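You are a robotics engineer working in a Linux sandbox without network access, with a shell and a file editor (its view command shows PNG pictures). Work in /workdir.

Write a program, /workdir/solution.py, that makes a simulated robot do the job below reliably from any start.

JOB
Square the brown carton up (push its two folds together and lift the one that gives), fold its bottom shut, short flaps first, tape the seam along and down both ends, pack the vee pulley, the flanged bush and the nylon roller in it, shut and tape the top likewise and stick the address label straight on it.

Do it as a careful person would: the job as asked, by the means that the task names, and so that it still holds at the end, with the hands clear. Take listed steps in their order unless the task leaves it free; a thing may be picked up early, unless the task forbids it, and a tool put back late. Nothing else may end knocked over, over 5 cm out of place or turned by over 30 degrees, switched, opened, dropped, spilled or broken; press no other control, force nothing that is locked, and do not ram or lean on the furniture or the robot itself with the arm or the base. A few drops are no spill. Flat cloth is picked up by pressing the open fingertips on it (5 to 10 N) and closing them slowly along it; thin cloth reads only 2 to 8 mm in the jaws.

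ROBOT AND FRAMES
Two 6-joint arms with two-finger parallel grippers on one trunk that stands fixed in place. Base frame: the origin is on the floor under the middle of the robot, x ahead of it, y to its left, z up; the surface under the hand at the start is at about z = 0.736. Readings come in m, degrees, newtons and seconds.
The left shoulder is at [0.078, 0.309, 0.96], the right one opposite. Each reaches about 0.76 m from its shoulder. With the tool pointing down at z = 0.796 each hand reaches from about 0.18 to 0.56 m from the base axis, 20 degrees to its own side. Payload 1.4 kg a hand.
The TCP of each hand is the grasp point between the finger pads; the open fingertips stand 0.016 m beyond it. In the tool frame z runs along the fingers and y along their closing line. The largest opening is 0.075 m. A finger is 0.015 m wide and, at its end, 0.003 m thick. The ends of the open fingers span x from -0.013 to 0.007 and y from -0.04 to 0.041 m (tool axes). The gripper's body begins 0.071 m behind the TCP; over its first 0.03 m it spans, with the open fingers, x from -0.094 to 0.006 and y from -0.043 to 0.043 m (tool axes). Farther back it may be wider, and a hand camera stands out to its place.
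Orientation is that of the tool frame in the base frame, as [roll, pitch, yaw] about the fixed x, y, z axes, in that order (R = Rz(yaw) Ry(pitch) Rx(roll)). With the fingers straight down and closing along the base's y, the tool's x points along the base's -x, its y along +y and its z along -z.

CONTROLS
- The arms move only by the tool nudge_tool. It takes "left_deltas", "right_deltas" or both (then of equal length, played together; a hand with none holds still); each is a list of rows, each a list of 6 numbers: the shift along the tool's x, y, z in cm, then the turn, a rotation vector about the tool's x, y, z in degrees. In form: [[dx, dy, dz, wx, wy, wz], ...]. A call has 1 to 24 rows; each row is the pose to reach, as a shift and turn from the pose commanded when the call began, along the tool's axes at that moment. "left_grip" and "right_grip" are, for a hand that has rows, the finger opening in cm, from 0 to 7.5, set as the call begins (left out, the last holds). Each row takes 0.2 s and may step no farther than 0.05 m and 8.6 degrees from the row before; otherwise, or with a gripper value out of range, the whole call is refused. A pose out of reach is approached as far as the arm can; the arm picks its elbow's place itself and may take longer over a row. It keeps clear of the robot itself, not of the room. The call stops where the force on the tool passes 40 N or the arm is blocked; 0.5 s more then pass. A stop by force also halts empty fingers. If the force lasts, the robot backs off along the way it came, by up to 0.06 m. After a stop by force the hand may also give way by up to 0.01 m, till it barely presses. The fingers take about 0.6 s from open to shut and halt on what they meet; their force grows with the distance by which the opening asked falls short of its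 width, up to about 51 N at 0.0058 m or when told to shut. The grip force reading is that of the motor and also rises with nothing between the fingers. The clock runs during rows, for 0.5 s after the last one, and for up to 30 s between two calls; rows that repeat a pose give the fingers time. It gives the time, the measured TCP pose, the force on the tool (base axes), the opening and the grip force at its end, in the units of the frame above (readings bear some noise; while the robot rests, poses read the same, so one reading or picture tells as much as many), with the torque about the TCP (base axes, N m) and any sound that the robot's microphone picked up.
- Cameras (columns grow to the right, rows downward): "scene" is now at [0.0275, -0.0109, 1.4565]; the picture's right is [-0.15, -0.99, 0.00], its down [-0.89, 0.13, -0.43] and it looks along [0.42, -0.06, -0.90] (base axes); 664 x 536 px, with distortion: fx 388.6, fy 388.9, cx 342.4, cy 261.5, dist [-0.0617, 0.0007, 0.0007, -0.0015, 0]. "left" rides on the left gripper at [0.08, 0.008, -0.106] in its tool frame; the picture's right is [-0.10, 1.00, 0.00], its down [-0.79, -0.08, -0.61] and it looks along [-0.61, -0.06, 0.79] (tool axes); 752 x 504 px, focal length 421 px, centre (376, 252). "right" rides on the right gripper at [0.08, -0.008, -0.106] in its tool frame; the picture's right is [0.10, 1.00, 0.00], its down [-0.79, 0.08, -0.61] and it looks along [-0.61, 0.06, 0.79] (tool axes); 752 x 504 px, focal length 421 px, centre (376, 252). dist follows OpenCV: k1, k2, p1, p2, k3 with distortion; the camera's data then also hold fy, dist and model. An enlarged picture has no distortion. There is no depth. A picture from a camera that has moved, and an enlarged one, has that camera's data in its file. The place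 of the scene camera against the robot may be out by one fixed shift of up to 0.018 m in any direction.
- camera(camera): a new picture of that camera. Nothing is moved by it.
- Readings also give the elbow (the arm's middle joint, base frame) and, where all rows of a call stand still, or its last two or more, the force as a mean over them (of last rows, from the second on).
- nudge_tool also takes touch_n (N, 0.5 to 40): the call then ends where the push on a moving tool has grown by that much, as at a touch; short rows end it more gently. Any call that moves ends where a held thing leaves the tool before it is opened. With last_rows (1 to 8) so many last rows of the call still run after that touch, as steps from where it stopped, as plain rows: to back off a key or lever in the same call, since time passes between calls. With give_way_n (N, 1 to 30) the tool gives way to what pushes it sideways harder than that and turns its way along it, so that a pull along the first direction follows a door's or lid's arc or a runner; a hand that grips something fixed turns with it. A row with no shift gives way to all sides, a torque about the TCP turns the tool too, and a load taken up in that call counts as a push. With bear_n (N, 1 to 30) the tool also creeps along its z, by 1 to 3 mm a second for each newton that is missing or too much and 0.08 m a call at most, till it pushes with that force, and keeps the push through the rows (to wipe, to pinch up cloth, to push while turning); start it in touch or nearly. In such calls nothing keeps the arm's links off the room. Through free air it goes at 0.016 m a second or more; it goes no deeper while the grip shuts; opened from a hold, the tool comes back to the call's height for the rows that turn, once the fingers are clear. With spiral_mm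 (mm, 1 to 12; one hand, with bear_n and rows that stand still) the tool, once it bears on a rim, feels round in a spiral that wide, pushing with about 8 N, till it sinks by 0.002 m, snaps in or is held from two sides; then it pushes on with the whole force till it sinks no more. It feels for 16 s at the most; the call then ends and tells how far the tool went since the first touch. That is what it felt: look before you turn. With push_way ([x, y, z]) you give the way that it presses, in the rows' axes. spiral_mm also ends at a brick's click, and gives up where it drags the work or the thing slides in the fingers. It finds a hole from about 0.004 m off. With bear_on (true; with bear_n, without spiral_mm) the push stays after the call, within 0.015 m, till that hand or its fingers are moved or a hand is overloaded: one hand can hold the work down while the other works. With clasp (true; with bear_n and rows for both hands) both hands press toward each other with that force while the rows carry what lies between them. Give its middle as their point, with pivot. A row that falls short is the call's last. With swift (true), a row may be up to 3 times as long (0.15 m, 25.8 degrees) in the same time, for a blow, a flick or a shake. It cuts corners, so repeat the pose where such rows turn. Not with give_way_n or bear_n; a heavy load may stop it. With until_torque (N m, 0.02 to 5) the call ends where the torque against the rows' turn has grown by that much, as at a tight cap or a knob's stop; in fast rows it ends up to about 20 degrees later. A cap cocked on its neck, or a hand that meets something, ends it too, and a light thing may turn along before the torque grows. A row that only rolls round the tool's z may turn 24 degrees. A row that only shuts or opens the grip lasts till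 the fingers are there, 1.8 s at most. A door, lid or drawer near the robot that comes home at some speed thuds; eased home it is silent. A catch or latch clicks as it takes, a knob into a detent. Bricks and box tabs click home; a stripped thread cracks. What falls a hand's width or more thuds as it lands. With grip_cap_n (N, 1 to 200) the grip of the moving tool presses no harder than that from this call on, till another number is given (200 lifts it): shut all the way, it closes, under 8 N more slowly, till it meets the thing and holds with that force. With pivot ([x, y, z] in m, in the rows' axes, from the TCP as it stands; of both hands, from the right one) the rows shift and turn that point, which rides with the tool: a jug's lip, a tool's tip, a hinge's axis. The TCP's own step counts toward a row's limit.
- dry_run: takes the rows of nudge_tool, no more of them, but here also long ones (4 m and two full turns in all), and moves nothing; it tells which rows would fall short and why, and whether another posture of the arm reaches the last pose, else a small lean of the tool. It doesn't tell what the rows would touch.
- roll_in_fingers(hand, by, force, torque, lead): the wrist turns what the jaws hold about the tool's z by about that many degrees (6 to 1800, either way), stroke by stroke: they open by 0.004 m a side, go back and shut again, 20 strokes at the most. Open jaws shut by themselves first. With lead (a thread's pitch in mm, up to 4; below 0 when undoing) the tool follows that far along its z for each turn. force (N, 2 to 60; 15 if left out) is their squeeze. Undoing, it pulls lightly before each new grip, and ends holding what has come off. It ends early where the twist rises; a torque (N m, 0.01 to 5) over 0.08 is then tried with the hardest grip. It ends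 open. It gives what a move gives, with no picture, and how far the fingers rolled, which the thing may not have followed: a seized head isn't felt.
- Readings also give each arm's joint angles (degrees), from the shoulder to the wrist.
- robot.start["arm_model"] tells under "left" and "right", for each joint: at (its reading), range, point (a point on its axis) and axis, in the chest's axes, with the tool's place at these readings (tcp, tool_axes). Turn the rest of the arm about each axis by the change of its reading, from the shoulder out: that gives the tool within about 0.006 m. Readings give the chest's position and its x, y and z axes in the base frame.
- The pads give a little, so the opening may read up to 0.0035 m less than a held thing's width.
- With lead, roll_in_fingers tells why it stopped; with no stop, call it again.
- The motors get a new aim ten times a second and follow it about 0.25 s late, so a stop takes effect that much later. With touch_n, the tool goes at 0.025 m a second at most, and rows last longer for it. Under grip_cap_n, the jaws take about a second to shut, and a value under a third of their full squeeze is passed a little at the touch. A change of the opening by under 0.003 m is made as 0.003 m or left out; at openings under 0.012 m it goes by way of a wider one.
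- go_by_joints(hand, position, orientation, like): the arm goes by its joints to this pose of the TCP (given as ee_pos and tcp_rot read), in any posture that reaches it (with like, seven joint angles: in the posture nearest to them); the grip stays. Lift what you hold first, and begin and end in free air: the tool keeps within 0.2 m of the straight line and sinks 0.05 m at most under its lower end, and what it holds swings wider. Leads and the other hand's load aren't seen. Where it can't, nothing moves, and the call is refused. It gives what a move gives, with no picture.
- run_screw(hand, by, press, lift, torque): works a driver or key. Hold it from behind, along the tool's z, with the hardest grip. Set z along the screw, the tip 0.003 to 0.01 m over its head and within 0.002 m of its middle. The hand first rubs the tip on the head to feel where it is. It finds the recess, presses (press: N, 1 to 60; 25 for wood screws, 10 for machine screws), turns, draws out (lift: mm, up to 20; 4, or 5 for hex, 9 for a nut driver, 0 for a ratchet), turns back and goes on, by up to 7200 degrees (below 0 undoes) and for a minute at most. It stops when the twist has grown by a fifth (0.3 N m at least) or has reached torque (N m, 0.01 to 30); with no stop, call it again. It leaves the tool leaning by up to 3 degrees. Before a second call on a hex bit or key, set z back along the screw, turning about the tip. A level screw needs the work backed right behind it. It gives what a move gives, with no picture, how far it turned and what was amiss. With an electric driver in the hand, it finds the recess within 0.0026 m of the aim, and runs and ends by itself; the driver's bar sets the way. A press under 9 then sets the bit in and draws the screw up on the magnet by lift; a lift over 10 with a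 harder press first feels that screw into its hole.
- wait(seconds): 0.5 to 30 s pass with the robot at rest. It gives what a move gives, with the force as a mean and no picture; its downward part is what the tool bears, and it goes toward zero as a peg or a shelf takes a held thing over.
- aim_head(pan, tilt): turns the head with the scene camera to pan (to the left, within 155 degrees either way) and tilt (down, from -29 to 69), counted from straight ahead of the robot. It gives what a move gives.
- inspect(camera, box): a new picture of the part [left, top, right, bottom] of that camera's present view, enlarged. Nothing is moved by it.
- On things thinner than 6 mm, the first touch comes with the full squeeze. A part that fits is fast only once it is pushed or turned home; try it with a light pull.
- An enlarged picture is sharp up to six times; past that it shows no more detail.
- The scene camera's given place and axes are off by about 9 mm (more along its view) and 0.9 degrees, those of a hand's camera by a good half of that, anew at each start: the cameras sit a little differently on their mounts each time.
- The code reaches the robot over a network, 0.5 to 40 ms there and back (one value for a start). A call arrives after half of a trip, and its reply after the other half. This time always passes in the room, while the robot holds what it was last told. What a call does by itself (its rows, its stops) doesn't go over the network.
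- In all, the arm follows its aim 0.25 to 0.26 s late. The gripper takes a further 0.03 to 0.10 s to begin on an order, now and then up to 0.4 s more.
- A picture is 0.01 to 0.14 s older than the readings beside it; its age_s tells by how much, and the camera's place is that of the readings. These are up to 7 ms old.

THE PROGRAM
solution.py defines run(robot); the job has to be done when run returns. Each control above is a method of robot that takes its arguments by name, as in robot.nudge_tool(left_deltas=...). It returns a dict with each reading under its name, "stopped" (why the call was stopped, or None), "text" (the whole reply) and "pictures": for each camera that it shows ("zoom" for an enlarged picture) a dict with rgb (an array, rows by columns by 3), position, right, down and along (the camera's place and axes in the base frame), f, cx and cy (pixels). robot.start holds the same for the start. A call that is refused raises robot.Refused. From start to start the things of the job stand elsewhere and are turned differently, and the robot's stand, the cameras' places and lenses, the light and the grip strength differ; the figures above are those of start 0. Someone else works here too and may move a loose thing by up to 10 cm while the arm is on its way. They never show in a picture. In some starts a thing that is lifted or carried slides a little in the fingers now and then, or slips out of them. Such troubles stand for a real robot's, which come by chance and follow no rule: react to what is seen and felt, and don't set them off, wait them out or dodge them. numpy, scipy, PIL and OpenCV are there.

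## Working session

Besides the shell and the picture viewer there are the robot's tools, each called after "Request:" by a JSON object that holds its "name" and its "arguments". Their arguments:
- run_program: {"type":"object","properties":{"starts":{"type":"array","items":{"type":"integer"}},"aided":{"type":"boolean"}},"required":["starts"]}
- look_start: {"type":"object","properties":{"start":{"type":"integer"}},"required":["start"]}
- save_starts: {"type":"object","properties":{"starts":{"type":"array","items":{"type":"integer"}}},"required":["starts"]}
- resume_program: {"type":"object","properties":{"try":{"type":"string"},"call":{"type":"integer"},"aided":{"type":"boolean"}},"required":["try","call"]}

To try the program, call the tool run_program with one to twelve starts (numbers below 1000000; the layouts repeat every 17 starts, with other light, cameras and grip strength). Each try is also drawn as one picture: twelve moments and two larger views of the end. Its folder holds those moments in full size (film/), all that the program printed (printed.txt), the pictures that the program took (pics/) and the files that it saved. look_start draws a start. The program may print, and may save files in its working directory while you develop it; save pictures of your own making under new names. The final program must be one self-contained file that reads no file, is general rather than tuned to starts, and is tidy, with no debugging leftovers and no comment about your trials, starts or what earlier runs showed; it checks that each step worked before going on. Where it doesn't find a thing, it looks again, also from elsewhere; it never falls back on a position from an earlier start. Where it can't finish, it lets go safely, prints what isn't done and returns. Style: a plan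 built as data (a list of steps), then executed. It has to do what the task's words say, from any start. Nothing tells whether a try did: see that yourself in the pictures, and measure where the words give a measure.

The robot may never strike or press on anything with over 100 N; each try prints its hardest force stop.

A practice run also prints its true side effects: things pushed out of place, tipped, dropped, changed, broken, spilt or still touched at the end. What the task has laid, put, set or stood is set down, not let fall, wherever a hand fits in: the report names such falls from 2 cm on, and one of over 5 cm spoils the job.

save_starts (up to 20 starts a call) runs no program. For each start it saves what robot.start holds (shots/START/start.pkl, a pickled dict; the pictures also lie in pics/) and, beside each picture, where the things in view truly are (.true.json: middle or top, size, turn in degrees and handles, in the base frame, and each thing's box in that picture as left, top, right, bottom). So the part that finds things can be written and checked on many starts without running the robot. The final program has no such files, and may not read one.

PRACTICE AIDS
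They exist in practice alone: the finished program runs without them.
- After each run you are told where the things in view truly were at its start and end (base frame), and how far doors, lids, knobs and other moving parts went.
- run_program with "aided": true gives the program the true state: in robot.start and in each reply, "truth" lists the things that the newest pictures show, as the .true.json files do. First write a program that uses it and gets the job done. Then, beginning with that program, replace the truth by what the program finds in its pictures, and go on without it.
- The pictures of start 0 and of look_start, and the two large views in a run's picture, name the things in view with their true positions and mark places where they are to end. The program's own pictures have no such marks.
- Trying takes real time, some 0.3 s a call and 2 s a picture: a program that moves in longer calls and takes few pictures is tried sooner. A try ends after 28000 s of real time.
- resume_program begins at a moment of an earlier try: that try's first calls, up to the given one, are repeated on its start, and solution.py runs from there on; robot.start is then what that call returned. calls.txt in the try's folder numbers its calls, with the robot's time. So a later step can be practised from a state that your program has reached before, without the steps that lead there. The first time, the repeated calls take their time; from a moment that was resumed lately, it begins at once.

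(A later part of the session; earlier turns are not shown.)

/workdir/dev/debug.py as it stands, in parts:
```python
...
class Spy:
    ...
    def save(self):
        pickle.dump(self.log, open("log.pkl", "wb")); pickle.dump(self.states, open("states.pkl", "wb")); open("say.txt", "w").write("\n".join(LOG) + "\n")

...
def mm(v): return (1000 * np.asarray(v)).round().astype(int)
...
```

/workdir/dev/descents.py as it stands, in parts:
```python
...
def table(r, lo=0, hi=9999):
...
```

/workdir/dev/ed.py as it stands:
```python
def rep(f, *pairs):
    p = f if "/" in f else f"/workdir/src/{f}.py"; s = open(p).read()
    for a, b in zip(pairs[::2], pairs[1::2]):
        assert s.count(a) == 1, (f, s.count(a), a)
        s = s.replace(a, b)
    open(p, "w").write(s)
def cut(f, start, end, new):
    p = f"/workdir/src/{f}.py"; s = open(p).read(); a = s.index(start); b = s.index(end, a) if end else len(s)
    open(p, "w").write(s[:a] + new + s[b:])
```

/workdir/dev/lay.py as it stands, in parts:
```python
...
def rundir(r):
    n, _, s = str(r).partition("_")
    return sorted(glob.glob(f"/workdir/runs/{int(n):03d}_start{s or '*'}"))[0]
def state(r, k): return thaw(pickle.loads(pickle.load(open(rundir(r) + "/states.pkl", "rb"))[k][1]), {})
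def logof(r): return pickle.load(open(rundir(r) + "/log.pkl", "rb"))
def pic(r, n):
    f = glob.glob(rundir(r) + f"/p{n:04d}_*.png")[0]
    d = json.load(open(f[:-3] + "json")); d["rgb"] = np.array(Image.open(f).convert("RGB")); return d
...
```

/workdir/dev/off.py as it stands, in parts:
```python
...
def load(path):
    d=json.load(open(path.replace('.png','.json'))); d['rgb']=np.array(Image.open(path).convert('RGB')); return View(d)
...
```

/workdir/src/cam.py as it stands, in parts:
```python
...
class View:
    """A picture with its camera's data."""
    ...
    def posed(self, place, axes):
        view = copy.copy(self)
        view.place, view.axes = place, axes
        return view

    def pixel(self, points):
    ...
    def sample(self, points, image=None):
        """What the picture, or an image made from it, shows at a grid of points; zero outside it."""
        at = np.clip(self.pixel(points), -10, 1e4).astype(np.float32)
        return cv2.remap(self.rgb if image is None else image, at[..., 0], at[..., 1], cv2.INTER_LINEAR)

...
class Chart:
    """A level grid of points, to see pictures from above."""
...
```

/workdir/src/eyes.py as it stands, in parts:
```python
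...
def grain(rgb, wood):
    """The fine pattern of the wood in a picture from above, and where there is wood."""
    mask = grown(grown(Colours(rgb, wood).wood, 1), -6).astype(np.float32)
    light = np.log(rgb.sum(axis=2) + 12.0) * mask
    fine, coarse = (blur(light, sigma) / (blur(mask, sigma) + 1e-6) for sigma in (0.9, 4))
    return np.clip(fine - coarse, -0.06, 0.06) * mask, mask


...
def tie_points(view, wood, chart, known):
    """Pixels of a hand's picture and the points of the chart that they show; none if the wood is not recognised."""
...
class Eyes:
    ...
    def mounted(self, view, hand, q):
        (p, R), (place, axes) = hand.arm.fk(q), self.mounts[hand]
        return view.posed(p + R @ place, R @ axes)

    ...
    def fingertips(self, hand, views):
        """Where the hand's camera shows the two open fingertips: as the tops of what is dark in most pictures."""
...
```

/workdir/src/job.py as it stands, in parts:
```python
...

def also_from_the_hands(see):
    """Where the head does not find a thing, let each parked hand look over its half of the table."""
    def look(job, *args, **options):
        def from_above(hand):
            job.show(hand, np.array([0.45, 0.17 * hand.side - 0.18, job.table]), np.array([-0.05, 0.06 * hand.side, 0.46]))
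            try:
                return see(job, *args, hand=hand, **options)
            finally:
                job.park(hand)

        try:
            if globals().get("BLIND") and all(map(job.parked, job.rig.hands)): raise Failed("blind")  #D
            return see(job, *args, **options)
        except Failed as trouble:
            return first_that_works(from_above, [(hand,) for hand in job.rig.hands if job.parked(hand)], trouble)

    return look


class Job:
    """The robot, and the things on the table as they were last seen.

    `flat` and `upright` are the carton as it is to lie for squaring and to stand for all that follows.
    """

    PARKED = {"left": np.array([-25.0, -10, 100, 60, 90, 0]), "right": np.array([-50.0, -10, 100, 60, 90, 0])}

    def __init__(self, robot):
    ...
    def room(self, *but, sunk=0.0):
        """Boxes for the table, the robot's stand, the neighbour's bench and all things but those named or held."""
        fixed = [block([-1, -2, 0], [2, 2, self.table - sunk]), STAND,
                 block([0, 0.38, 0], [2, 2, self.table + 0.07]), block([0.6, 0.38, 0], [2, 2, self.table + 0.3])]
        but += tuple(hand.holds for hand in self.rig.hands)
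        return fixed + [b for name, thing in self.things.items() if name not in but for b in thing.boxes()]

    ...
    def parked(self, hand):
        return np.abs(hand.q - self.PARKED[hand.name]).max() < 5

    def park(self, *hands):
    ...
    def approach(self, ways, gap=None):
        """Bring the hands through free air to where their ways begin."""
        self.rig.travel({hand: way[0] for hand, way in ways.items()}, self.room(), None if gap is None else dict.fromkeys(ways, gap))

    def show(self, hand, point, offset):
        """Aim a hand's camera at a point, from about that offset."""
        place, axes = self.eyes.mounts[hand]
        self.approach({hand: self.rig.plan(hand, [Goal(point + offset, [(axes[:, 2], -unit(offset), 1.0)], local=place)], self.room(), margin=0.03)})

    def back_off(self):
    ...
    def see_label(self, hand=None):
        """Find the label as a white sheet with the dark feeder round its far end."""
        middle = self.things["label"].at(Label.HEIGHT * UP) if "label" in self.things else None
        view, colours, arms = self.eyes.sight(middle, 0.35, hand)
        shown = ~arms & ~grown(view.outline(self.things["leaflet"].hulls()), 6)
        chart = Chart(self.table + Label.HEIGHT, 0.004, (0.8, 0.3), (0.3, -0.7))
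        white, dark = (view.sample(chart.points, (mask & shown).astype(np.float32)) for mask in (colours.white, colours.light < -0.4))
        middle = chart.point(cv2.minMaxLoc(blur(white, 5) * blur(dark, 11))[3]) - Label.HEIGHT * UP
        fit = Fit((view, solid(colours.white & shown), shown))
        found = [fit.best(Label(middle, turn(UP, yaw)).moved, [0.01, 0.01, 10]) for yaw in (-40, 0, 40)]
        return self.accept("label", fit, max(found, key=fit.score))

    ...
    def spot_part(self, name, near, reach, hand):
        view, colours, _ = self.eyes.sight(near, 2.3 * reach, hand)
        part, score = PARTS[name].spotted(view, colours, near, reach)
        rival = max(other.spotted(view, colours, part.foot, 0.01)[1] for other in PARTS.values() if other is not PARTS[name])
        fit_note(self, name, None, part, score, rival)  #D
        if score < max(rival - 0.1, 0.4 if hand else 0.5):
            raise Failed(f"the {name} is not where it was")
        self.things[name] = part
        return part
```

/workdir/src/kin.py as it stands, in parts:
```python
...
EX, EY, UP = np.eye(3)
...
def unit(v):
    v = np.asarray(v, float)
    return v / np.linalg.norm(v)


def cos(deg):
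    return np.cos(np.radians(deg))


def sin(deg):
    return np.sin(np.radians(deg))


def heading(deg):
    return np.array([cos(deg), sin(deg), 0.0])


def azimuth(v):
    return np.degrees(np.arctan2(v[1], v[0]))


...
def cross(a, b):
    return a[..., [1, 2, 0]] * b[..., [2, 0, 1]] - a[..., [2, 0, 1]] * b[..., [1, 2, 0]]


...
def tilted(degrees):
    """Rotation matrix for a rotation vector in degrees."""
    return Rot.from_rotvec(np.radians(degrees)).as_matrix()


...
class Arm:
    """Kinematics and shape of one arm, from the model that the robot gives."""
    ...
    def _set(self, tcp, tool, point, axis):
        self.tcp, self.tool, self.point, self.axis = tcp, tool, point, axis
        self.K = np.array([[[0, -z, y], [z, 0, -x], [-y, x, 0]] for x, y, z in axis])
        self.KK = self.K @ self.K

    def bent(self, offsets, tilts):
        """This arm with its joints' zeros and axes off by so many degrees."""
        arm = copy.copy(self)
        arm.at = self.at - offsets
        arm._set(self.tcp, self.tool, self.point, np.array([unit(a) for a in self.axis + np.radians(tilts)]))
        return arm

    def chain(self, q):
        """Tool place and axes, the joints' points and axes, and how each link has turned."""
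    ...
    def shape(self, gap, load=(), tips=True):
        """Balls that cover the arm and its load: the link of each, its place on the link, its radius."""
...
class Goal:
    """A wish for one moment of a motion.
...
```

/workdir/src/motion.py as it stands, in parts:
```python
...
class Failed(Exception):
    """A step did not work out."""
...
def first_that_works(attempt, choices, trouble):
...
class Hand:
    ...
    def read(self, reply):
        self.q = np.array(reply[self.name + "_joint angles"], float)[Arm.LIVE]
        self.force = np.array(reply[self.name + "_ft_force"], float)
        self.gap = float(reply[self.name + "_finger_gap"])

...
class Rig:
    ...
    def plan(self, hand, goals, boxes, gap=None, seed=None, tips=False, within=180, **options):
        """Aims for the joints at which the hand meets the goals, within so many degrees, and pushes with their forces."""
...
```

```bash
cd /workdir && cut -c1-200 runs/080_start0/say.txt | head -24; cut -c1-200 runs/080_start11/say.txt | head -70
```

```text
2 == 0 learn where cameras and fingers are t=0
9 see leaflet a=1.00 s=0.95 [ 0.553 -0.16   0.74 ] -1
75 calib ties 17 med 0.18 tips [ 0.8 -0.  -0.7 -0.4  1.  -0.2 -2.   0.2] max 4.1 table err -3
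75 == 1 find the things t=115
77 see leaflet a=0.99 s=1.00 [ 0.572 -0.176  0.733] -1
83 see carton a=0.98 s=0.34 [ 0.35  -0.242  0.739] az=-105 nz=90 th=2 [0 0 0 0] err [ 9  1 -3] 0.8 th 0 fl [0 0 0 0]
96 see gun a=1.00 s=0.03 [ 0.437 -0.555  0.733] -3 err [50 -2] -2.8
98 at failure [ 0.341 -0.243  0.742] az=-106 nz=90 th=2 [0 0 0 0] gaps 75 75 lag [0 0 0] [1 0 0]
99 FAILED blind <- find_things look first_that_works
103 see leaflet a=0.99 s=1.00 [ 0.572 -0.176  0.733] -1
109 see carton a=0.97 s=0.34 [ 0.349 -0.243  0.739] az=-105 nz=90 th=2 [0 0 0 0] err [ 9  0 -3] 0.7 th 0 fl [0 0 0 0]
122 see gun a=0.91 s=0.03 [ 0.353 -0.571  0.733] 174 err [-34 -18] -5.6
124 at failure [ 0.341 -0.243  0.742] az=-106 nz=90 th=2 [0 0 0 0] gaps 75 75 lag [ 0  0 -1] [1 1 0]
125 FAILED blind <- find_things look first_that_works
129 see leaflet a=0.99 s=1.00 [ 0.572 -0.176  0.733] -1
135 see carton a=0.98 s=0.34 [ 0.351 -0.243  0.739] az=-104 nz=90 th=2 [0 0 0 0] err [10  0 -3] 1.1 th 0 fl [0 0 0 0]
148 see gun a=1.00 s=0.01 [ 0.436 -0.548  0.733] 1 err [49  5] 1.2
150 at failure [ 0.341 -0.243  0.742] az=-106 nz=90 th=2 [0 0 0 0] gaps 75 75 lag [ 1 -1  0] [ 1  2 -2]
151 FAILED blind <- find_things look first_that_works
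2 == 0 learn where cameras and fingers are t=0
9 see leaflet a=1.00 s=0.77 [ 0.819 -0.28   0.74 ] 0
75 calib ties 18 med 0.41 tips [-0.7 -1.2 -1.  -0.   1.4  3.2 -1.5  2.4] max 11.3 table err 14
75 == 1 find the things t=115
77 see leaflet a=0.88 s=0.79 [ 0.801 -0.298  0.747] -0
82 see carton a=0.99 s=1.00 [ 0.447 -0.24   0.753] az=-104 nz=90 th=2 [0 0 0 0] err [-26 -15  14] -0.4 th 0 fl [0 0 0 0]
92 see gun a=0.87 s=0.43 [ 0.525 -0.521  0.747] 6 err [-5 -2] -0.2
97 see label a=0.85 s=0.10 [0.528 0.01  0.747] -20 err [-115 -106] -13.9
102 see label a=0.60 s=0.76 [ 0.521 -0.008  0.747] -94 err [-122 -124] 2.2
112 see gun a=0.86 s=0.42 [ 0.525 -0.52   0.747] 6 err [-5 -1] 0.2
117 see label a=0.93 s=0.12 [0.52  0.025 0.747] -123 err [-123  -91] -27.1
122 see label a=0.62 s=0.78 [ 0.521 -0.008  0.747] -95 err [-122 -124] 0.8
127 see vee pulley a=0.86 s=0.53 [0.512 0.    0.747] 0 err [-24 -12] -0.0
132 see flanged bush a=0.32 s=-0.00 [ 0.353 -0.16   0.747] 0 err [ -29 -335] -0.0
134 see flanged bush a=0.32 s=-0.00 [ 0.353 -0.16   0.747] 0 err [ -29 -335] -0.0
139 see flanged bush a=0.35 s=0.00 [0.372 0.139 0.747] 0 err [-10 -36] -0.0
141 see flanged bush a=0.33 s=0.19 [ 0.314 -0.36   0.747] 0 err [ -68 -535] -0.0
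143 at failure [ 0.472 -0.225  0.738] az=-104 nz=90 th=2 [0 0 0 0] gaps 75 75 lag [-1  1  0] [ 1 -2  2]
144 FAILED blind <- find_things look first_that_works
148 see leaflet a=0.92 s=0.79 [ 0.799 -0.298  0.747] -1
153 see carton a=0.98 s=1.00 [ 0.447 -0.24   0.753] az=-104 nz=90 th=2 [0 0 0 0] err [-26 -15  14] -0.5 th 0 fl [0 0 0 0]
163 see gun a=0.87 s=0.40 [ 0.524 -0.52   0.747] 6 err [-6 -1] 0.0
168 see label a=0.90 s=0.15 [ 0.524 -0.003  0.747] -38 err [-119 -119] -31.8
173 see label a=0.63 s=0.78 [ 0.521 -0.006  0.747] -98 err [-122 -122] -1.6
183 see gun a=0.87 s=0.41 [ 0.525 -0.52   0.747] 6 err [-5 -1] -0.0
188 see label a=0.93 s=0.15 [ 0.525 -0.003  0.747] -38 err [-118 -119] -31.9
193 see label a=0.58 s=0.55 [0.47  0.03  0.747] 29 err [-173  -86] 34.9
195 at failure [ 0.472 -0.225  0.738] az=-104 nz=90 th=2 [0 0 0 0] gaps 75 75 lag [-2 -1  0] [ 0 -1  1]
196 FAILED blind <- find_things look first_that_works
200 see leaflet a=0.91 s=0.79 [ 0.801 -0.299  0.747] -1
205 see carton a=0.98 s=1.00 [ 0.447 -0.241  0.753] az=-104 nz=90 th=2 [0 0 0 0] err [-26 -16  14] -0.5 th 0 fl [0 0 0 0]
215 see gun a=0.86 s=0.42 [ 0.526 -0.52   0.747] 6 err [-4 -1] 0.4
220 see label a=0.82 s=0.11 [0.528 0.008 0.747] -20 err [-115 -108] -13.6
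225 see label a=0.61 s=0.78 [ 0.539 -0.028  0.747] -7 err [-104 -144] -1.4
235 see gun a=0.87 s=0.41 [ 0.525 -0.52   0.747] 6 err [-5 -1] -0.1
240 see label a=0.92 s=0.15 [ 0.524 -0.002  0.747] -37 err [-119 -118] -31.3
245 see label a=0.61 s=0.54 [0.471 0.027 0.747] 28 err [-172  -89] 34.3
250 see vee pulley a=0.85 s=0.52 [0.511 0.001 0.747] 0 err [-25 -11] -0.0
255 see flanged bush a=0.32 s=0.05 [ 0.343 -0.185  0.747] 0 err [ -39 -360] -0.0
257 see flanged bush a=0.31 s=-0.00 [ 0.355 -0.16   0.747] 0 err [ -27 -335] -0.0
262 see flanged bush a=0.41 s=0.00 [0.369 0.136 0.747] 0 err [-13 -39] -0.0
267 see nylon roller a=0.99 s=0.72 [0.436 0.051 0.747] 0 err [-25 -11] 0.0
269 places [ 0.44  -0.24   0.753] [ 0.451 -0.065  0.87 ] az=-38 nz=0 th=90 [0 0 0 0]
269 == 2 make room for the carton t=478
272 see flanged bush a=0.22 s=0.20 [0.361 0.145 0.747] 0 err [-21 -30] -0.0
274 see flanged bush a=0.32 s=-0.00 [ 0.353 -0.159  0.747] 0 err [ -29 -334] -0.0
276 see flanged bush a=0.32 s=-0.00 [ 0.353 -0.159  0.747] 0 err [ -29 -334] -0.0
281 see flanged bush a=0.22 s=0.00 [0.374 0.142 0.747] 0 err [ -8 -33] -0.0
283 see flanged bush a=0.27 s=0.00 [ 0.363 -0.161  0.747] 0 err [ -19 -336] -0.0
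285 see flanged bush a=0.38 s=0.13 [ 0.647 -0.544  0.747] 0 err [ 265 -719] -0.0
287 at failure [ 0.472 -0.225  0.738] az=-104 nz=90 th=2 [0 0 0 0] gaps 75 75 lag [ 1 -2  1] [0 1 1]
288 FAILED blind <- make_room look first_that_works
293 see flanged bush a=0.23 s=0.20 [0.361 0.145 0.747] 0 err [-21 -30] -0.0
295 see flanged bush a=0.31 s=0.06 [ 0.342 -0.187  0.747] 0 err [ -40 -362] -0.0
297 see flanged bush a=0.31 s=0.08 [ 0.342 -0.187  0.747] 0 err [ -40 -362] -0.0
302 see flanged bush a=0.30 s=0.00 [0.371 0.134 0.747] 0 err [-11 -41] -0.0
304 see flanged bush a=0.30 s=0.00 [0.372 0.136 0.747] 0 err [-10 -39] -0.0
306 see flanged bush a=0.38 s=0.16 [ 0.648 -0.546  0.747] 0 err [ 266 -721] -0.0
308 at failure [ 0.472 -0.225  0.738] az=-104 nz=90 th=2 [0 0 0 0] gaps 75 75 lag [ 0  2 -1] [-1 -1  1]
309 FAILED blind <- make_room look first_that_works
314 see flanged bush a=0.25 s=0.22 [0.361 0.146 0.747] 0 err [-21 -29] -0.0
316 see flanged bush a=0.31 s=-0.00 [ 0.355 -0.16   0.747] 0 err [ -27 -335] -0.0
318 see flanged bush a=0.32 s=-0.00 [ 0.355 -0.16   0.747] 0 err [ -27 -335] -0.0
323 see flanged bush a=0.34 s=0.00 [0.371 0.136 0.747] 0 err [-11 -39] -0.0
325 see flanged bush a=0.33 s=0.00 [0.371 0.135 0.747] 0 err [-11 -40] -0.0
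327 see flanged bush a=0.40 s=0.19 [ 0.648 -0.545  0.747] 0 err [ 266 -720] -0.0
332 see nylon roller a=0.98 s=0.72 [0.437 0.051 0.747] 0 err [-24 -11] 0.0
334 at failure [ 0.472 -0.225  0.738] az=-104 nz=90 th=2 [0 0 0 0] gaps 75 75 lag [ 0  1 -2] [-1  0  2]
335 FAILED the nylon roller is out of reach <- make_room put_aside first_that_works
```

```bash
cd /workdir && ls runs/080_start0 | grep -i "p00[89]" ; ls runs/080_start11 | grep  "p0\(08\|09\|10\|13\)"; python3 - <<'EOF'
from PIL import Image
import glob
fs=[glob.glob(f'/workdir/runs/080_start{s}/p{n:04d}_[lr].png')[0] for s,n in ((0,83),(0,96),(11,82),(11,92))]
im=Image.new('RGB',(1504,1008))
for i,f in enumerate(fs): im.paste(Image.open(f),(752*(i%2),504*(i//2)))
im.save('/workdir/my/a.png')
EOF
```

```text
p0083_fit0.jpg
p0083_l.json
p0083_l.png
p0090_l.json
p0090_l.png
p0096_fit0.jpg
p0096_r.json
p0096_r.png
p0099_sz.json
p0099_sz.png
p0082_fit0.jpg
p0082_l.json
p0082_l.png
p0087_l.json
p0087_l.png
p0092_fit0.jpg
p0092_r.json
p0092_r.png
p0097_fit0.jpg
p0097_l.json
p0097_l.png
p0102_fit0.jpg
p0102_r.json
p0102_r.png
p0107_l.json
p0107_l.png
p0132_l.json
p0132_l.png
p0134_l.json
p0134_l.png
p0139_r.json
p0139_r.png
```

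View /workdir/my/a.png

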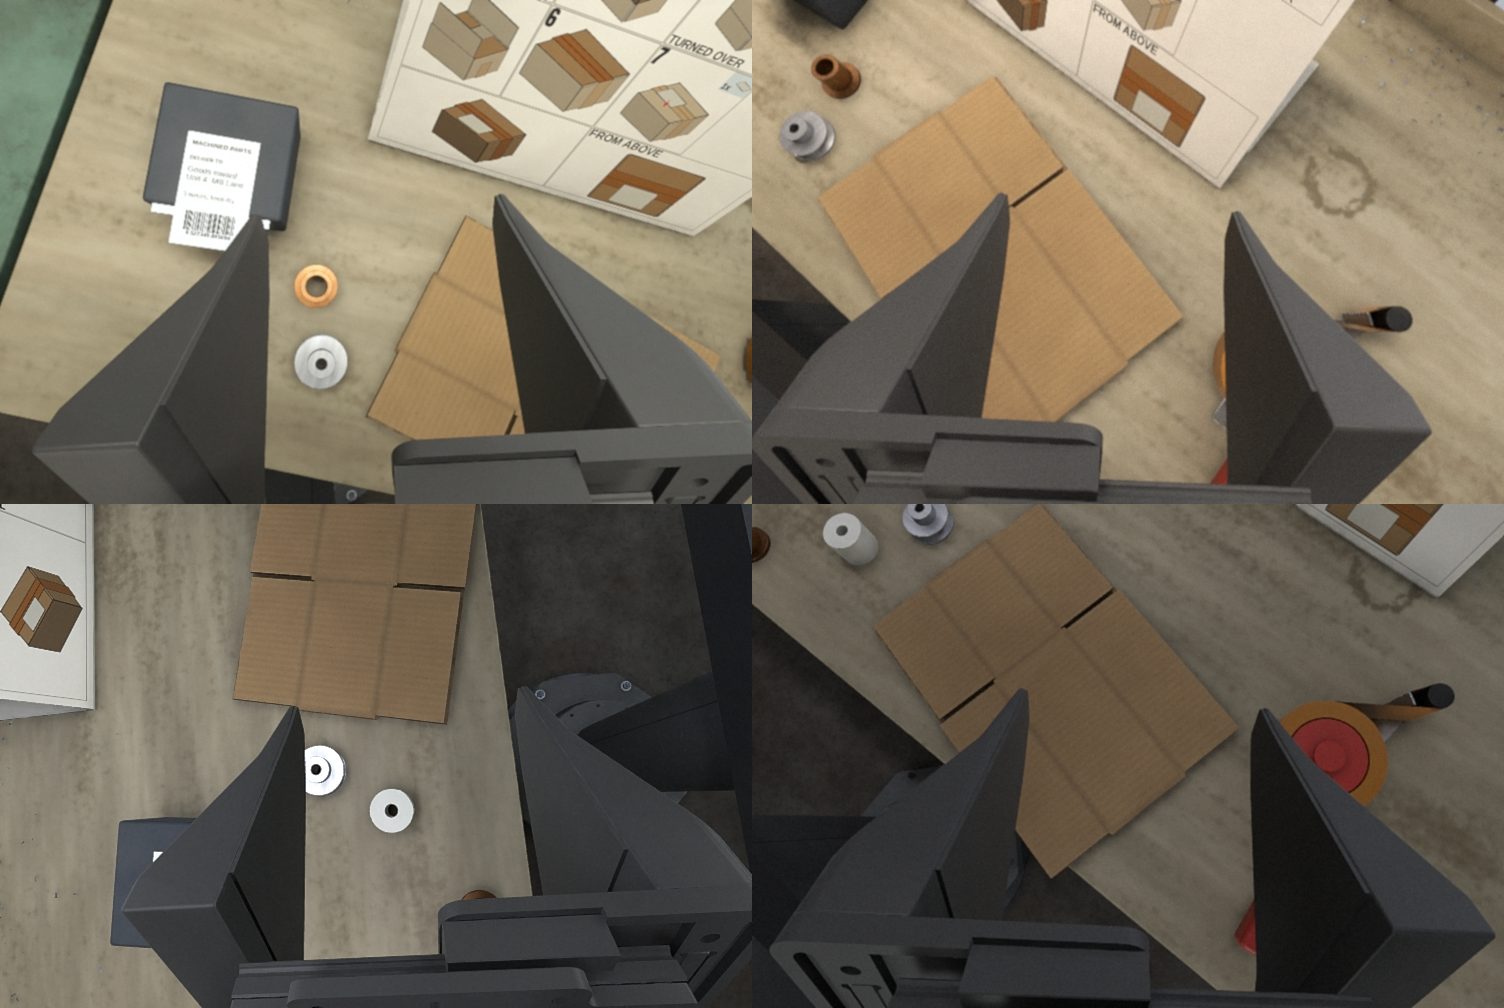

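```bash
cd /workdir && cat > /tmp/e5.py <<'EOF'
exec(open('/workdir/dev/ed.py').read())
cut('job', 'def also_from_the_hands', 'class Job', '''LOOKOUTS = {"left": [(0.36, 0.08), (0.54, 0.08), (0.44, -0.12)], "right": [(0.36, -0.52), (0.5, -0.52), (0.44, -0.2)]}


def also_from_the_hands(see):
    """Where the head does not find a thing, let each parked hand look over its side of the table."""
    def look(job, *args, **options):
        def from_above(hand, spot):
            point = np.array([*spot, job.table])
            job.show(hand, point, 0.45 * UP - 0.14 * heading(azimuth(point - hand.arm.point[0])), over=18)
            try:
                return see(job, *args, hand=hand, **options)
            finally:
                job.park(hand)

        try:
            if globals().get("BLIND") and all(map(job.parked, job.rig.hands)): raise Failed("blind")  #D
            return see(job, *args, **options)
        except Failed as trouble:
            return first_that_works(from_above, [(h, spot) for h in job.rig.hands if job.parked(h) for spot in LOOKOUTS[h.name]], trouble)

    return look


''')
rep('job', '''    def show(self, hand, point, offset):
        """Aim a hand's camera at a point, from about that offset."""
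        place, axes = self.eyes.mounts[hand]
        self.approach({hand: self.rig.plan(hand, [Goal(point + offset, [(axes[:, 2], -unit(offset), 1.0)], local=place)], self.room(), margin=0.03)})
''', '''    def show(self, hand, point, offset, over=0):
        """Bring a hand's camera to about that offset from a point, which is to lie so many degrees over the picture's middle."""
        place, axes = self.eyes.mounts[hand]
        goal = Goal(point + offset, [(axes @ [0, -sin(over), cos(over)], -unit(offset), 1.0)], local=place)
        self.approach({hand: self.rig.plan(hand, [goal], self.room(), margin=0.03)})
''', 'max(found, key=fit.score))', 'max(found, key=fit.score), 0.7)', '0.4 if hand else 0.5', '0.4 if reach < 0.05 else 0.5', '''knows


LOOK''', '''knows

LOOK''')
EOF
python3 /tmp/e5.py; grep -h "see label" runs/0[67]*/say.txt | awk '{print $4}' | sort | uniq -c | head -5;  grep -H "calib" runs/0[5-8]*/say.txt | cut -c1-170
```

```text
      1 a=0.89
      1 a=0.92
      1 a=0.93
      4 a=0.94
      7 a=0.95
runs/051_start6/say.txt:17 FAILED no free way for the arm <- calibrate travel
runs/052_start6/say.txt:76 calib ties 18 med 0.28 tips [ 2.2 -1.  -0.4 -0.9  1.4  3.3 -0.8  2.6] max 2.8 table err 2
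runs/054_start0/say.txt:74 calib ties 17 med 0.16 tips [ 1.  -0.2 -0.7 -0.6  0.7 -0.8 -2.   0.5] max 4.0 table err -2
runs/054_start1/say.txt:74 calib ties 18 med 0.2 tips [ 0.6 -0.4 -1.4 -0.3  1.   0.7 -0.7  0.6] max 2.3 table err 1
runs/054_start2/say.txt:74 calib ties 18 med 0.24 tips [  2.   -0.9  -0.8  -1.2   3.5 -11.7  -1.6   1.5] max 3.7 table err 0
runs/054_start3/say.txt:74 calib ties 18 med 0.19 tips [ 1.6 -0.6 -1.4 -0.   1.5  3.  -0.5  2.2] max 2.2 table err 1
runs/055_start1/say.txt:74 calib ties 18 med 0.19 tips [ 0.8 -0.4 -1.6 -0.4  1.2  1.1 -0.7  0.9] max 2.3 table err 0
runs/064_start0/say.txt:74 calib ties 17 med 0.17 tips [ 1.  -0.  -0.7 -0.4  0.6 -0.6 -1.7  0.7] max 3.8 table err -2
runs/064_start2/say.txt:74 calib ties 18 med 0.26 tips [ 2.5 -0.6 -0.9 -0.5  0.5  0.5  0.   0.7] max 3.8 table err 0
runs/064_start3/say.txt:74 calib ties 18 med 0.2 tips [ 1.7 -0.3 -1.4  0.3  1.4  2.  -0.7  1.8] max 2.4 table err 1
runs/064_start4/say.txt:74 calib ties 18 med 0.2 tips [ 0.7  0.8 -1.2  0.7  1.  -0.8 -1.2 -1.1] max 3.0 table err -3
runs/064_start5/say.txt:74 calib ties 18 med 0.23 tips [ 2.8 -0.6 -0.5 -1.6  0.5  0.5 -0.7 -0. ] max 3.7 table err -1
runs/064_start6/say.txt:76 calib ties 18 med 0.28 tips [ 1.9 -1.  -0.5 -0.8  1.4  3.  -0.8  2.6] max 3.7 table err 3
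runs/068_start10/say.txt:74 calib ties 18 med 0.21 tips [ 1.6 -0.1 -1.3 -0.2  0.8  2.2 -0.6  1.8] max 3.7 table err 3
runs/068_start11/say.txt:74 calib ties 17 med 0.39 tips [ 0.1  0.1  0.1  0.3  0.1  1.8 -0.9  1.9] max 9.7 table err 22
runs/068_start12/say.txt:30 FAILED an arm has not arrived <- calibrate travel
runs/068_start12/say.txt:63 FAILED an arm has not arrived <- calibrate travel
runs/068_start12/say.txt:140 calib ties 18 med 0.2 tips [ 1.6  0.2 -1.   0.   0.7  0.4 -0.6 -0.3] max 3.6 table err -2
runs/068_start7/say.txt:74 calib ties 18 med 0.19 tips [ 1.1  0.2 -1.   0.3  0.7  0.2 -0.4  0.1] max 2.1 table err -4
runs/068_start8/say.txt:76 calib ties 18 med 0.25 tips [ 3.3  0.3  0.2 -0.5  0.4 -0.7 -1.3 -0.5] max 4.7 table err 1
runs/068_start9/say.txt:76 calib ties 18 med 0.17 tips [ 1.1  0.3 -0.5 -0.1 -0.8  0.7  5.3  8.7] max 3.5 table err 1
runs/078_start13/say.txt:74 calib ties 18 med 0.18 tips [ 0.6 -0.3 -0.6  0.   1.   0.8 -0.7 -0.4] max 3.5 table err 3
runs/078_start14/say.txt:76 calib ties 18 med 0.2 tips [ 1.7  0.1 -1.8  0.2  0.9  1.5 -0.7  1.4] max 3.6 table err 1
runs/078_start15/say.txt:74 calib ties 18 med 0.39 tips [ 1.6 -0.3 -2.6 -0.8  1.4  5.6 -2.9  6.1] max 6.7 table err 2
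runs/078_start16/say.txt:74 calib ties 18 med 0.28 tips [ 0.3 -0.3 -0.7  0.2  1.1 -0.8 -1.6 -0.3] max 3.8 table err 7
runs/079_start11/say.txt:74 calib ties 17 med 0.36 tips [-0.1 -0.5  0.  -0.3  0.5  1.5 -1.7  2.1] max 10.2 table err 23
runs/079_start12/say.txt:74 calib ties 18 med 0.22 tips [ 1.6  0.1 -1.5  0.7  1.3  0.6 -6.1 -0.1] max 3.7 table err -2
runs/079_start7/say.txt:74 calib ties 18 med 0.17 tips [ 1.1 -0.1 -1.3  0.2  0.8  0.2 -0.7  0.1] max 2.1 table err -4
runs/079_start8/say.txt:76 calib ties 18 med 0.3 tips [ 2.7  0.5  0.2 -0.3  0.3 -0.3 -0.8 -0.6] max 5.3 table err 2
runs/080_start0/say.txt:75 calib ties 17 med 0.18 tips [ 0.8 -0.  -0.7 -0.4  1.  -0.2 -2.   0.2] max 4.1 table err -3
runs/080_start11/say.txt:75 calib ties 18 med 0.41 tips [-0.7 -1.2 -1.  -0.   1.4  3.2 -1.5  2.4] max 11.3 table err 14
```

```bash
cd /workdir && sed -n 120,150p src/kin.py && cat > dev/t_cal.py <<'EOF'
exec(open('/workdir/dev/lay.py').read())
DRY=True
def ties_of(r):
    f=f'/tmp/ties_{r}.pkl'
    job=state(r,0); eyes=job.eyes; done=state(r,1)
    L=logof(r); last=pickle.load(open(rundir(r)+'/states.pkl','rb'))[1][0]
    eyes.wood={None:done.eyes.wood[None]}; eyes.whole=done.eyes.whole
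    if os.path.exists(f):
        T,tips=pickle.load(open(f,'rb'))
    else:
        chart=Chart(0.74); above=np.zeros(chart.points.shape,np.uint8); shots={h:[] for h in job.rig.hands}; prev=None
        for n,name,kw,x in L:
            if n>last: break
            if name=='inspect':
                view=View(pic(r,n)); inside=view.sample(chart.points,np.ones(view.rgb.shape[:2],np.float32))>0.999
                above[inside]=view.sample(chart.points)[inside]
            if name=='camera' and kw['camera']!='scene' and n>5:
                h=getattr(job.rig,kw['camera']); shots[h].append((np.array(prev[h.name+'_joint angles'])[Arm.LIVE],View(pic(r,n)),n))
            if name!='camera': prev=x
        known=grain(above,eyes.wood[None]); T=[]; tips={}
        for h,taken in shots.items():
            eyes.wood[h]=[v for k,v in done.eyes.wood.items() if k is not None and k.name==h.name][0]
            tips[h.name]=eyes.fingertips(h,[v for _,v,_ in taken])
            for q,v,n in taken:
                px,pts=tie_points(v,eyes.wood[h],chart,known)
                if len(px): T.append((h.name,q,n,px,pts))
        pickle.dump((T,tips),open(f,'wb'))
    truth=[t for n,name,kw,x in L if x.get('truth') for t in x['truth'] if t['name']=='address label'][0]['centre'][2]-0.075
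    return job,[(getattr(job.rig,h),q,View(pic(r,n)),px,pts) for h,q,n,px,pts in T],tips,truth
def fitcal(r,extra='',show=False):
    job,ties,tips,truth=ties_of(r); self=job.eyes; stated=dict(self.mounts); hands=job.rig.hands
    def torque(h,q):
        p,R,points,axes,_=h.stated.chain(q); t=np.zeros(6)
        for i,(at,m) in {1:((points[1]+points[2])/2,1.3),2:((points[2]+points[3])/2,1.0),3:(points[4],0.5),5:(p+R@[-0.03,0,-0.11],0.9)}.items():
            t[:i+1]+=(cross(axes,at-points)@(-9.8*m*UP))[:i+1]
        return t
    tq=[torque(h,q) for h,q,*_ in ties]; scale=np.array([1,6,5,1.5,0.7,0.2])
    def misses(x,parts=False):
        self.shift,self.swing,table=0.012*x[:3],tilted(0.9*x[3:6]),0.74+0.007*x[6]
        out,head=[x],self.whole.place+self.shift; E={}
        for hand,y in zip(hands,x[9:].reshape(2,-1)):
            hand.arm=hand.stated.bent(2*y[:6],0.3*y[12:30].reshape(6,3)*('T' not in extra)); E[hand]=y[30:]
            self.mounts[hand]=stated[hand][0]+0.005*y[6:9],tilted(0.5*y[9:12])@stated[hand][1]
            v=[t[2] for t in ties if t[0] is hand][0]
            out.append((v.posed(*self.mounts[hand]).pixel(self.FINGERTIPS)-tips[hand.name]).ravel()/2)
        for (hand,q,view,pixels,points),t in zip(ties,tq):
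            e=E[hand]; c=(points-self.whole.place)@self.whole.axes
            if 'F' in extra: c=c*[1+0.01*x[7],1+0.01*x[7],1]
            if 'D' in extra: c=c*(1+0.01*x[8]*((c[:,:2]**2).sum(1)/c[:,2]**2)[:,None]*[1,1,0])
            rays=c@self.whole.axes.T@self.swing.T
            qq=q+('g' in extra)*e[:6]*t/scale+('s' in extra)*e[6:12]*0.01*(q-[0,30,80,50,90,0])+('b' in extra)*e[12:18]*np.tanh(t/scale*20)*0.5
            px=self.mounted(view,hand,qq).pixel(head+rays*(table-head[2])/rays[:,2:]); cc=view.K[:2,2]
            if 'f' in extra: px=cc+(px-cc)*(1+0.01*e[18])
            if 'd' in extra: px=cc+(px-cc)*(1+0.01*e[19]*(((px-cc)/421)**2).sum(1,keepdims=True))
            out.append((px-pixels).ravel()/3)
        return out if parts else np.concatenate(out)
    s=least_squares(misses,np.zeros(109),loss='cauchy',f_scale=3,max_nfev=25); x=s.x; P=misses(x,True)
    print(r,f'{extra:6s} cost {s.cost:.0f} med {np.median(np.abs(np.concatenate(P[3:]))):.2f} max {np.abs(x).max():.1f}@{np.abs(x).argmax()} table {mm(0.74+0.007*x[6]-truth)}')
    if show:
        print(' head',x[:9].round(1))
        for y in x[9:].reshape(2,-1): print(' off',y[:6].round(1),'mount',y[6:12].round(1),'tilt',np.abs(y[12:30]).max().round(1),'g',y[30:36].round(1),'s',y[36:42].round(1),'b',y[42:48].round(1),y[48:].round(1))
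        print(' per view',np.array([np.median(np.abs(p)) for p in P[3:]]).round(1),[len(p)//2 for p in P[3:]],P[1].round(1),P[2].round(1))
if __name__=='__main__':
    for r in sys.argv[1].split(','):
        for e in sys.argv[2].split(','): fitcal(r,e,len(sys.argv)>3)
EOF
time python3 dev/t_cal.py 80_11 ,g,s,b,fd,FD,gsbfdFD v
```

```text
def drum(foot, radius, height):
    """Points round both ends of an upright cylinder."""
    return foot + np.vstack([radius * RING, radius * RING + height * UP])


# ---------------------------------------------------------------- the arm


class Arm:
    """Kinematics and shape of one arm, from the model that the robot gives."""

    LIVE = [0, 1, 3, 4, 5, 6]
    STRETCHED = 20
    UPRIGHT = np.array([0.0, 0, 90, 90, 90, 0])
    LEVERS = np.array([1.0, 1, 0.9, 0.5, 0.5, 0.3])
    FRICTION = np.array([0.2, 0.6, 0.4, 0.5, 0.45, 0.4])
    STIFFNESS = np.array([80.0, 80, 80, 10, 10, 10])

    def __init__(self, model, chest):
        self.at, self.range, point, axis = (np.array(model[key], float)[self.LIVE] for key in ("at", "range", "point", "axis"))
        self.range[2, 0] = self.STRETCHED
        tool = Rot.from_matrix(np.array(model["tool_axes"]).T).as_matrix()
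        self._set(np.array(model["tcp"]) + chest, tool, point + chest, np.array([unit(a) for a in axis]))
        self._set(*self.chain(self.UPRIGHT)[:4])
        self.at = self.UPRIGHT

    def _set(self, tcp, tool, point, axis):
        self.tcp, self.tool, self.point, self.axis = tcp, tool, point, axis
        self.K = np.array([[[0, -z, y], [z, 0, -x], [-y, x, 0]] for x, y, z in axis])
        self.KK = self.K @ self.K

80_11        cost 330 med 0.40 max 11.3@26 table 14
 head [-3.   0.7  1.8 -0.7 -0.2 -1.3  0.9 -0.  -0. ]
 off [ 0.8 -0.9 -0.7  2.7  0.3  0.2] mount [-1.2 -1.8 -1.   1.8  1.6 -0.1] tilt 11.3 g [-0.  0.  0. -0.  0.  0.] s [ 0. -0. -0. -0. -0. -0.] b [-0. -0. -0.  0. -0. -0.] [-0. -0.]
 off [-0.3  0.4 -1.8  3.8 -0.7  1.3] mount [-0.8 -1.   0.5 -0.4 -1.1  0.8] tilt 3.5 g [0. 0. 0. 0. 0. 0.] s [0. 0. 0. 0. 0. 0.] b [0. 0. 0. 0. 0. 0.] [0. 0.]
 per view [0.6 0.3 0.4 0.9 0.5 0.3 0.8 0.3 0.5 0.5 0.5 0.3 0.3 0.3 0.3 0.3 0.7 0.3] [38, 32, 40, 30, 36, 35, 22, 36, 40, 40, 35, 39, 35, 32, 37, 34, 27, 31] [-0.7 -1.2 -1.  -0. ] [ 1.4  3.2 -1.5  2.4]
80_11 g      cost 288 med 0.36 max 12.5@26 table 18
 head [-2.6  0.6  2.2 -0.8  0.1 -1.5  1.6 -0.  -0. ]
 off [ 0.9 -0.5 -1.3  3.   0.2  0.2] mount [-1.3 -1.6 -0.8  2.5  1.4 -0.2] tilt 12.5 g [-0.  -0.3  0.3  0.6 -0.4 -0.9] s [ 0. -0.  0. -0. -0. -0.] b [ 0. -0. -0.  0. -0.  0.] [-0. -0.]
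 off [-0.6 -0.7  0.2  4.  -0.8  1.1] mount [-0.9 -1.1  0.6 -0.8 -0.8  1. ] tilt 3.1 g [ 0.   1.  -4.2  1.4  0.1  0. ] s [0. 0. 0. 0. 0. 0.] b [0. 0. 0. 0. 0. 0.] [0. 0.]
 per view [0.4 0.3 0.3 0.8 0.3 0.4 0.6 0.5 0.5 0.4 0.5 0.2 0.3 0.2 0.3 0.2 0.5 0.3] [38, 32, 40, 30, 36, 35, 22, 36, 40, 40, 35, 39, 35, 32, 37, 34, 27, 31] [-1.1 -1.9 -0.7 -0.3] [ 1.3  3.6 -0.8  2.5]
80_11 s      cost 289 med 0.36 max 10.2@26 table 27
 head [-2.7  0.4  2.6 -0.6 -0.  -1.1  2.9 -0.   0. ]
 off [ 0.5 -0.8 -1.9  4.1 -0.1  0.1] mount [-1.1 -1.8 -0.7  1.8  0.8 -0.1] tilt 10.2 g [-0.  0. -0. -0.  0.  0.] s [ 0.5  3.2  1.6 -0.6  0.6 -0.1] b [-0.  0.  0. -0.  0.  0.] [-0.  0.]
 off [-0.3 -0.5 -1.9  4.4 -0.7  1.2] mount [-1.1 -1.1  0.5 -0.6 -0.5  0.7] tilt 2.8 g [ 0. -0. -0.  0. -0.  0.] s [-0.4  2.5  0.3 -1.1  0.1 -0.2] b [0. 0. 0. 0. 0. 0.] [0. 0.]
 per view [0.6 0.2 0.3 0.9 0.3 0.3 0.6 0.3 0.4 0.5 0.6 0.2 0.2 0.2 0.3 0.3 0.5 0.4] [38, 32, 40, 30, 36, 35, 22, 36, 40, 40, 35, 39, 35, 32, 37, 34, 27, 31] [-1.1 -0.5 -0.7  0.6] [ 1.2  2.4 -1.1  1.6]
80_11 b      cost 304 med 0.37 max 9.5@26 table 11
 head [-2.9  0.6  1.6 -0.7 -0.1 -1.3  0.6  0.   0. ]
 off [ 0.6 -0.7 -0.7  2.6  0.2  0.2] mount [-1.5 -1.8 -1.2  1.6  3.3 -0.1] tilt 9.5 g [ 0.  0. -0. -0. -0. -0.] s [ 0. -0. -0.  0.  0. -0.] b [ 0.  -0.2 -0.2  0.9  2.3  0.2] [-0. -0.]
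 off [-0.3  0.3 -1.3  3.2 -0.6  1.2] mount [-0.9 -1.   0.5 -0.4 -0.2  0.8] tilt 3.4 g [ 0. -0.  0.  0.  0.  0.] s [ 0. -0. -0.  0.  0.  0.] b [-0.   0.1 -0.3  0.8  0.7  0.6] [0. 0.]
 per view [0.5 0.3 0.4 0.8 0.4 0.3 0.9 0.3 0.6 0.5 0.5 0.2 0.2 0.2 0.2 0.2 0.6 0.2] [38, 32, 40, 30, 36, 35, 22, 36, 40, 40, 35, 39, 35, 32, 37, 34, 27, 31] [-0.5 -0.1 -1.2  1.1] [ 1.2  4.1 -1.4  3.3]
80_11 fd     cost 322 med 0.39 max 10.8@26 table 13
 head [-3.1  0.7  1.8 -0.8 -0.3 -1.3  0.9 -0.  -0. ]
 off [ 0.7 -0.9 -0.6  2.7  0.3  0.2] mount [-1.4 -1.8 -0.7  1.6  1.6 -0.1] tilt 10.8 g [-0.  0.  0.  0. -0. -0.] s [-0. -0. -0.  0.  0.  0.] b [ 0.  0.  0. -0.  0.  0.] [-0.3 -0.9]
 off [-0.3  0.4 -1.8  3.7 -0.7  1.3] mount [-1.1 -1.   0.9 -0.4 -0.7  0.7] tilt 3.4 g [ 0.  0. -0. -0.  0. -0.] s [ 0.  0. -0.  0.  0.  0.] b [0. 0. 0. 0. 0. 0.] [-0.8 -0.7]
 per view [0.5 0.3 0.5 0.9 0.4 0.4 0.8 0.3 0.5 0.4 0.4 0.2 0.3 0.2 0.2 0.3 0.6 0.3] [38, 32, 40, 30, 36, 35, 22, 36, 40, 40, 35, 39, 35, 32, 37, 34, 27, 31] [-1.2 -1.  -0.4  0. ] [ 0.2  3.7 -0.2  3.1]
80_11 FD     cost 321 med 0.39 max 11.7@26 table 13
 head [-3.7  0.9  2.3 -0.8 -0.5 -1.4  0.8 -1.7  2.1]
 off [ 0.8 -0.9 -0.7  2.7  0.3  0.2] mount [-1.2 -1.8 -1.   1.8  1.6 -0.1] tilt 11.7 g [ 0. -0.  0.  0.  0. -0.] s [ 0. -0. -0.  0. -0.  0.] b [ 0. -0. -0.  0. -0. -0.] [ 0. -0.]
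 off [-0.3  0.5 -1.8  3.8 -0.7  1.3] mount [-0.7 -1.   0.3 -0.5 -1.3  0.8] tilt 3.4 g [0. 0. 0. 0. 0. 0.] s [0. 0. 0. 0. 0. 0.] b [0. 0. 0. 0. 0. 0.] [0. 0.]
 per view [0.5 0.3 0.4 1.  0.5 0.3 0.8 0.4 0.5 0.4 0.5 0.2 0.2 0.2 0.3 0.3 0.7 0.3] [38, 32, 40, 30, 36, 35, 22, 36, 40, 40, 35, 39, 35, 32, 37, 34, 27, 31] [-0.6 -1.1 -1.   0.1] [ 1.7  2.8 -1.7  1.9]
80_11 gsbfdFD cost 209 med 0.25 max 13.8@46 table 15
 head [-3.1  0.6  2.4 -0.5 -0.2 -2.   1.2 -1.5  2.5]
 off [ 0.6  3.9 -2.7  2.9 -0.4 -0.2] mount [-0.8 -2.  -0.4  0.7 -0.2  0.1] tilt 10.0 g [ 0.  -5.8  2.6  0.3 -1.7 -0.6] s [ 0.6 13.8  1.4 -0.9 -0.5 -0.3] b [-0.   0.4 -0.4  0.6  0.1 -0.1] [ 0.4 -0.1]
 off [-0.8  0.9  0.8  3.2 -0.8  1.2] mount [-1.2 -1.   0.6 -0.5 -0.3  0.8] tilt 2.6 g [ 0.  -1.2 -4.   0.  -1.9  0.3] s [-0.3  1.3 -1.9 -0.9 -1.5 -0.1] b [ 0.   0.2  0.2  0.9  0.7 -0.1] [-0.6 -0. ]
 per view [0.2 0.2 0.3 0.5 0.2 0.2 0.3 0.3 0.4 0.3 0.4 0.2 0.1 0.2 0.3 0.1 0.4 0.3] [38, 32, 40, 30, 36, 35, 22, 36, 40, 40, 35, 39, 35, 32, 37, 34, 27, 31] [-0.9  0.6  0.   1.1] [ 1.   2.  -0.4  1.3]
real	1m14.426s
user	1m11.042s
sys	0m0.997s
```

```bash
cd /workdir && python3 - <<'EOF'
s=open('dev/t_cal.py').read()
s=s.replace("E[hand]=y[30:]\n","E[hand]=y[30:]\n            if 'p' in extra: hand.arm._set(hand.arm.tcp,hand.arm.tool,hand.arm.point+0.002*y[50:68].reshape(6,3),hand.arm.axis)\n")
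s=s.replace("np.zeros(109)","np.zeros(145)").replace("y[48:].round(1))","y[48:50].round(1),'\\n  T',y[12:30].round(1),'\\n  p',y[50:68].round(1))")
s=s.replace("    def torque","    ties=[t for i,t in enumerate(ties) if f'-{i}-' not in extra]\n    def torque")
open('dev/t_cal.py','w').write(s)
EOF
(python3 dev/t_cal.py 80_11 ,p,T v > /tmp/a.txt &  python3 dev/t_cal.py 80_11 -0-,-3-,-6-,-8-,-1-,-2- > /tmp/b.txt; wait); cat /tmp/a.txt /tmp/b.txt
```

```text
80_11        cost 330 med 0.40 max 11.3@26 table 14
 head [-3.   0.7  1.8 -0.7 -0.2 -1.3  0.9 -0.   0. ]
 off [ 0.8 -0.9 -0.7  2.7  0.3  0.2] mount [-1.2 -1.8 -1.   1.8  1.6 -0.1] tilt 11.3 g [-0.  0. -0. -0. -0. -0.] s [ 0. -0. -0. -0. -0. -0.] b [ 0. -0. -0.  0.  0.  0.] [-0.  0.] 
  T [-0.3  5.3  0.   1.  -0.  11.3 -0.7 -0.   8.   0.5 -0.  -1.1 -0.   2.   0.1  0.1  1.7 -0. ] 
  p [-0. -0. -0.  0. -0. -0. -0. -0.  0.  0.  0.  0.  0.  0.  0.  0. -0.  0.]
 off [-0.3  0.4 -1.8  3.8 -0.7  1.3] mount [-0.8 -1.   0.5 -0.4 -1.1  0.8] tilt 3.5 g [0. 0. 0. 0. 0. 0.] s [0. 0. 0. 0. 0. 0.] b [0. 0. 0. 0. 0. 0.] [0. 0.] 
  T [-1.5  3.5 -0.  -1.4 -0.  -2.1 -0.6 -0.  -3.1 -0.8 -0.  -0.2  0.  -0.3 -3.1  1.7  0.3  0. ] 
  p [0. 0. 0. 0. 0. 0. 0. 0. 0. 0. 0. 0. 0. 0. 0. 0. 0. 0.]
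 per view [0.6 0.3 0.4 0.9 0.5 0.3 0.8 0.3 0.5 0.5 0.5 0.3 0.3 0.3 0.3 0.3 0.7 0.3] [38, 32, 40, 30, 36, 35, 22, 36, 40, 40, 35, 39, 35, 32, 37, 34, 27, 31] [-0.7 -1.2 -1.  -0. ] [ 1.4  3.2 -1.5  2.4]
80_11 p      cost 244 med 0.31 max 13.7@64 table 7
 head [-1.8  0.5  0.5 -0.7  0.2 -1.   0.   0.   0. ]
 off [ 0.5 -0.7  0.5  1.7 -0.4 -0. ] mount [-1.1 -1.9 -0.6  1.5  0.7  0.2] tilt 12.0 g [ 0. -0. -0.  0.  0.  0.] s [-0. -0. -0. -0. -0.  0.] b [ 0. -0.  0. -0.  0.  0.] [ 0. -0.] 
  T [-0.1  2.   0.   0.6 -0.  12.  -0.7 -0.   8.4 -0.  -0.  -0.5 -0.   0.3  0.2  0.   0.2 -0. ] 
  p [  1.4   1.3   0.   -1.3   0.  -13.7   1.    0.  -11.4  -0.7  -0.   -2.4  -0.   -2.1   2.   -1.2  -0.9   0. ]
 off [-0.3  1.3 -1.9  2.6 -0.9  1.4] mount [-1.3 -1.1  0.2 -0.6 -0.3  0.6] tilt 3.0 g [ 0. -0.  0. -0.  0.  0.] s [ 0. -0. -0.  0.  0.  0.] b [-0. -0. -0. -0. -0.  0.] [-0.  0.] 
  T [-0.4  3.  -0.  -2.7 -0.   0.5  0.1 -0.  -1.1  0.7 -0.  -0.1  0.  -0.2 -0.3 -0.7  0.3  0. ] 
  p [ 6.3  0.6 -0.  -1.8 -0.   2.6 -0.8 -0.  -1.1  0.5 -0.  -1.6 -0.   0.1  0.7  0.9  0.1 -0. ]
 per view [0.5 0.2 0.3 0.7 0.2 0.5 0.4 0.3 0.5 0.4 0.5 0.2 0.2 0.2 0.3 0.3 0.3 0.2] [38, 32, 40, 30, 36, 35, 22, 36, 40, 40, 35, 39, 35, 32, 37, 34, 27, 31] [-0.7 -0.3 -0.1  0.4] [ 1.5  0.2 -0.9 -0.4]
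80_11 T      cost 817 med 0.53 max 2.6@80 table 0
 head [-2.  -0.2  1.4  0.   1.2 -1.4 -1.   0.   0. ]
 off [-0.1  0.4 -0.2  1.8 -0.4 -0.3] mount [-1.  -1.9 -1.   1.   0.7 -0.5] tilt 0.0 g [ 0.  0. -0. -0. -0.  0.] s [ 0. -0. -0.  0.  0. -0.] b [ 0.  0. -0. -0. -0.  0.] [-0.  0.] 
  T [ 0. -0. -0.  0. -0. -0.  0.  0. -0.  0. -0. -0.  0. -0. -0. -0. -0. -0.] 
  p [ 0.  0.  0. -0. -0. -0. -0.  0. -0.  0.  0.  0. -0. -0.  0.  0.  0.  0.]
 off [-0.5  0.7 -0.6  2.6 -0.9  1. ] mount [-1.3 -1.3  0.4 -1.2 -0.4  1. ] tilt 0.0 g [0. 0. 0. 0. 0. 0.] s [0. 0. 0. 0. 0. 0.] b [0. 0. 0. 0. 0. 0.] [0. 0.] 
  T [0. 0. 0. 0. 0. 0. 0. 0. 0. 0. 0. 0. 0. 0. 0. 0. 0. 0.] 
  p [0. 0. 0. 0. 0. 0. 0. 0. 0. 0. 0. 0. 0. 0. 0. 0. 0. 0.]
 per view [0.5 0.9 0.8 3.1 0.5 0.9 0.4 0.4 0.3 0.7 0.2 0.6 0.4 0.4 3.1 0.5 0.5 0.2] [38, 32, 40, 30, 36, 35, 22, 36, 40, 40, 35, 39, 35, 32, 37, 34, 27, 31] [-1.1 -1.5 -2.  -0.3] [ 2.   1.   0.3 -0.3]
80_11 -0-    cost 278 med 0.34 max 10.5@26 table 6
80_11 -3-    cost 264 med 0.32 max 8.9@26 table 8
80_11 -6-    cost 307 med 0.37 max 11.1@26 table 14
80_11 -8-    cost 296 med 0.37 max 12.4@26 table 13
80_11 -1-    cost 291 med 0.37 max 13.0@26 table 12
80_11 -2-    cost 251 med 0.34 max 3.8@22 table 6
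```

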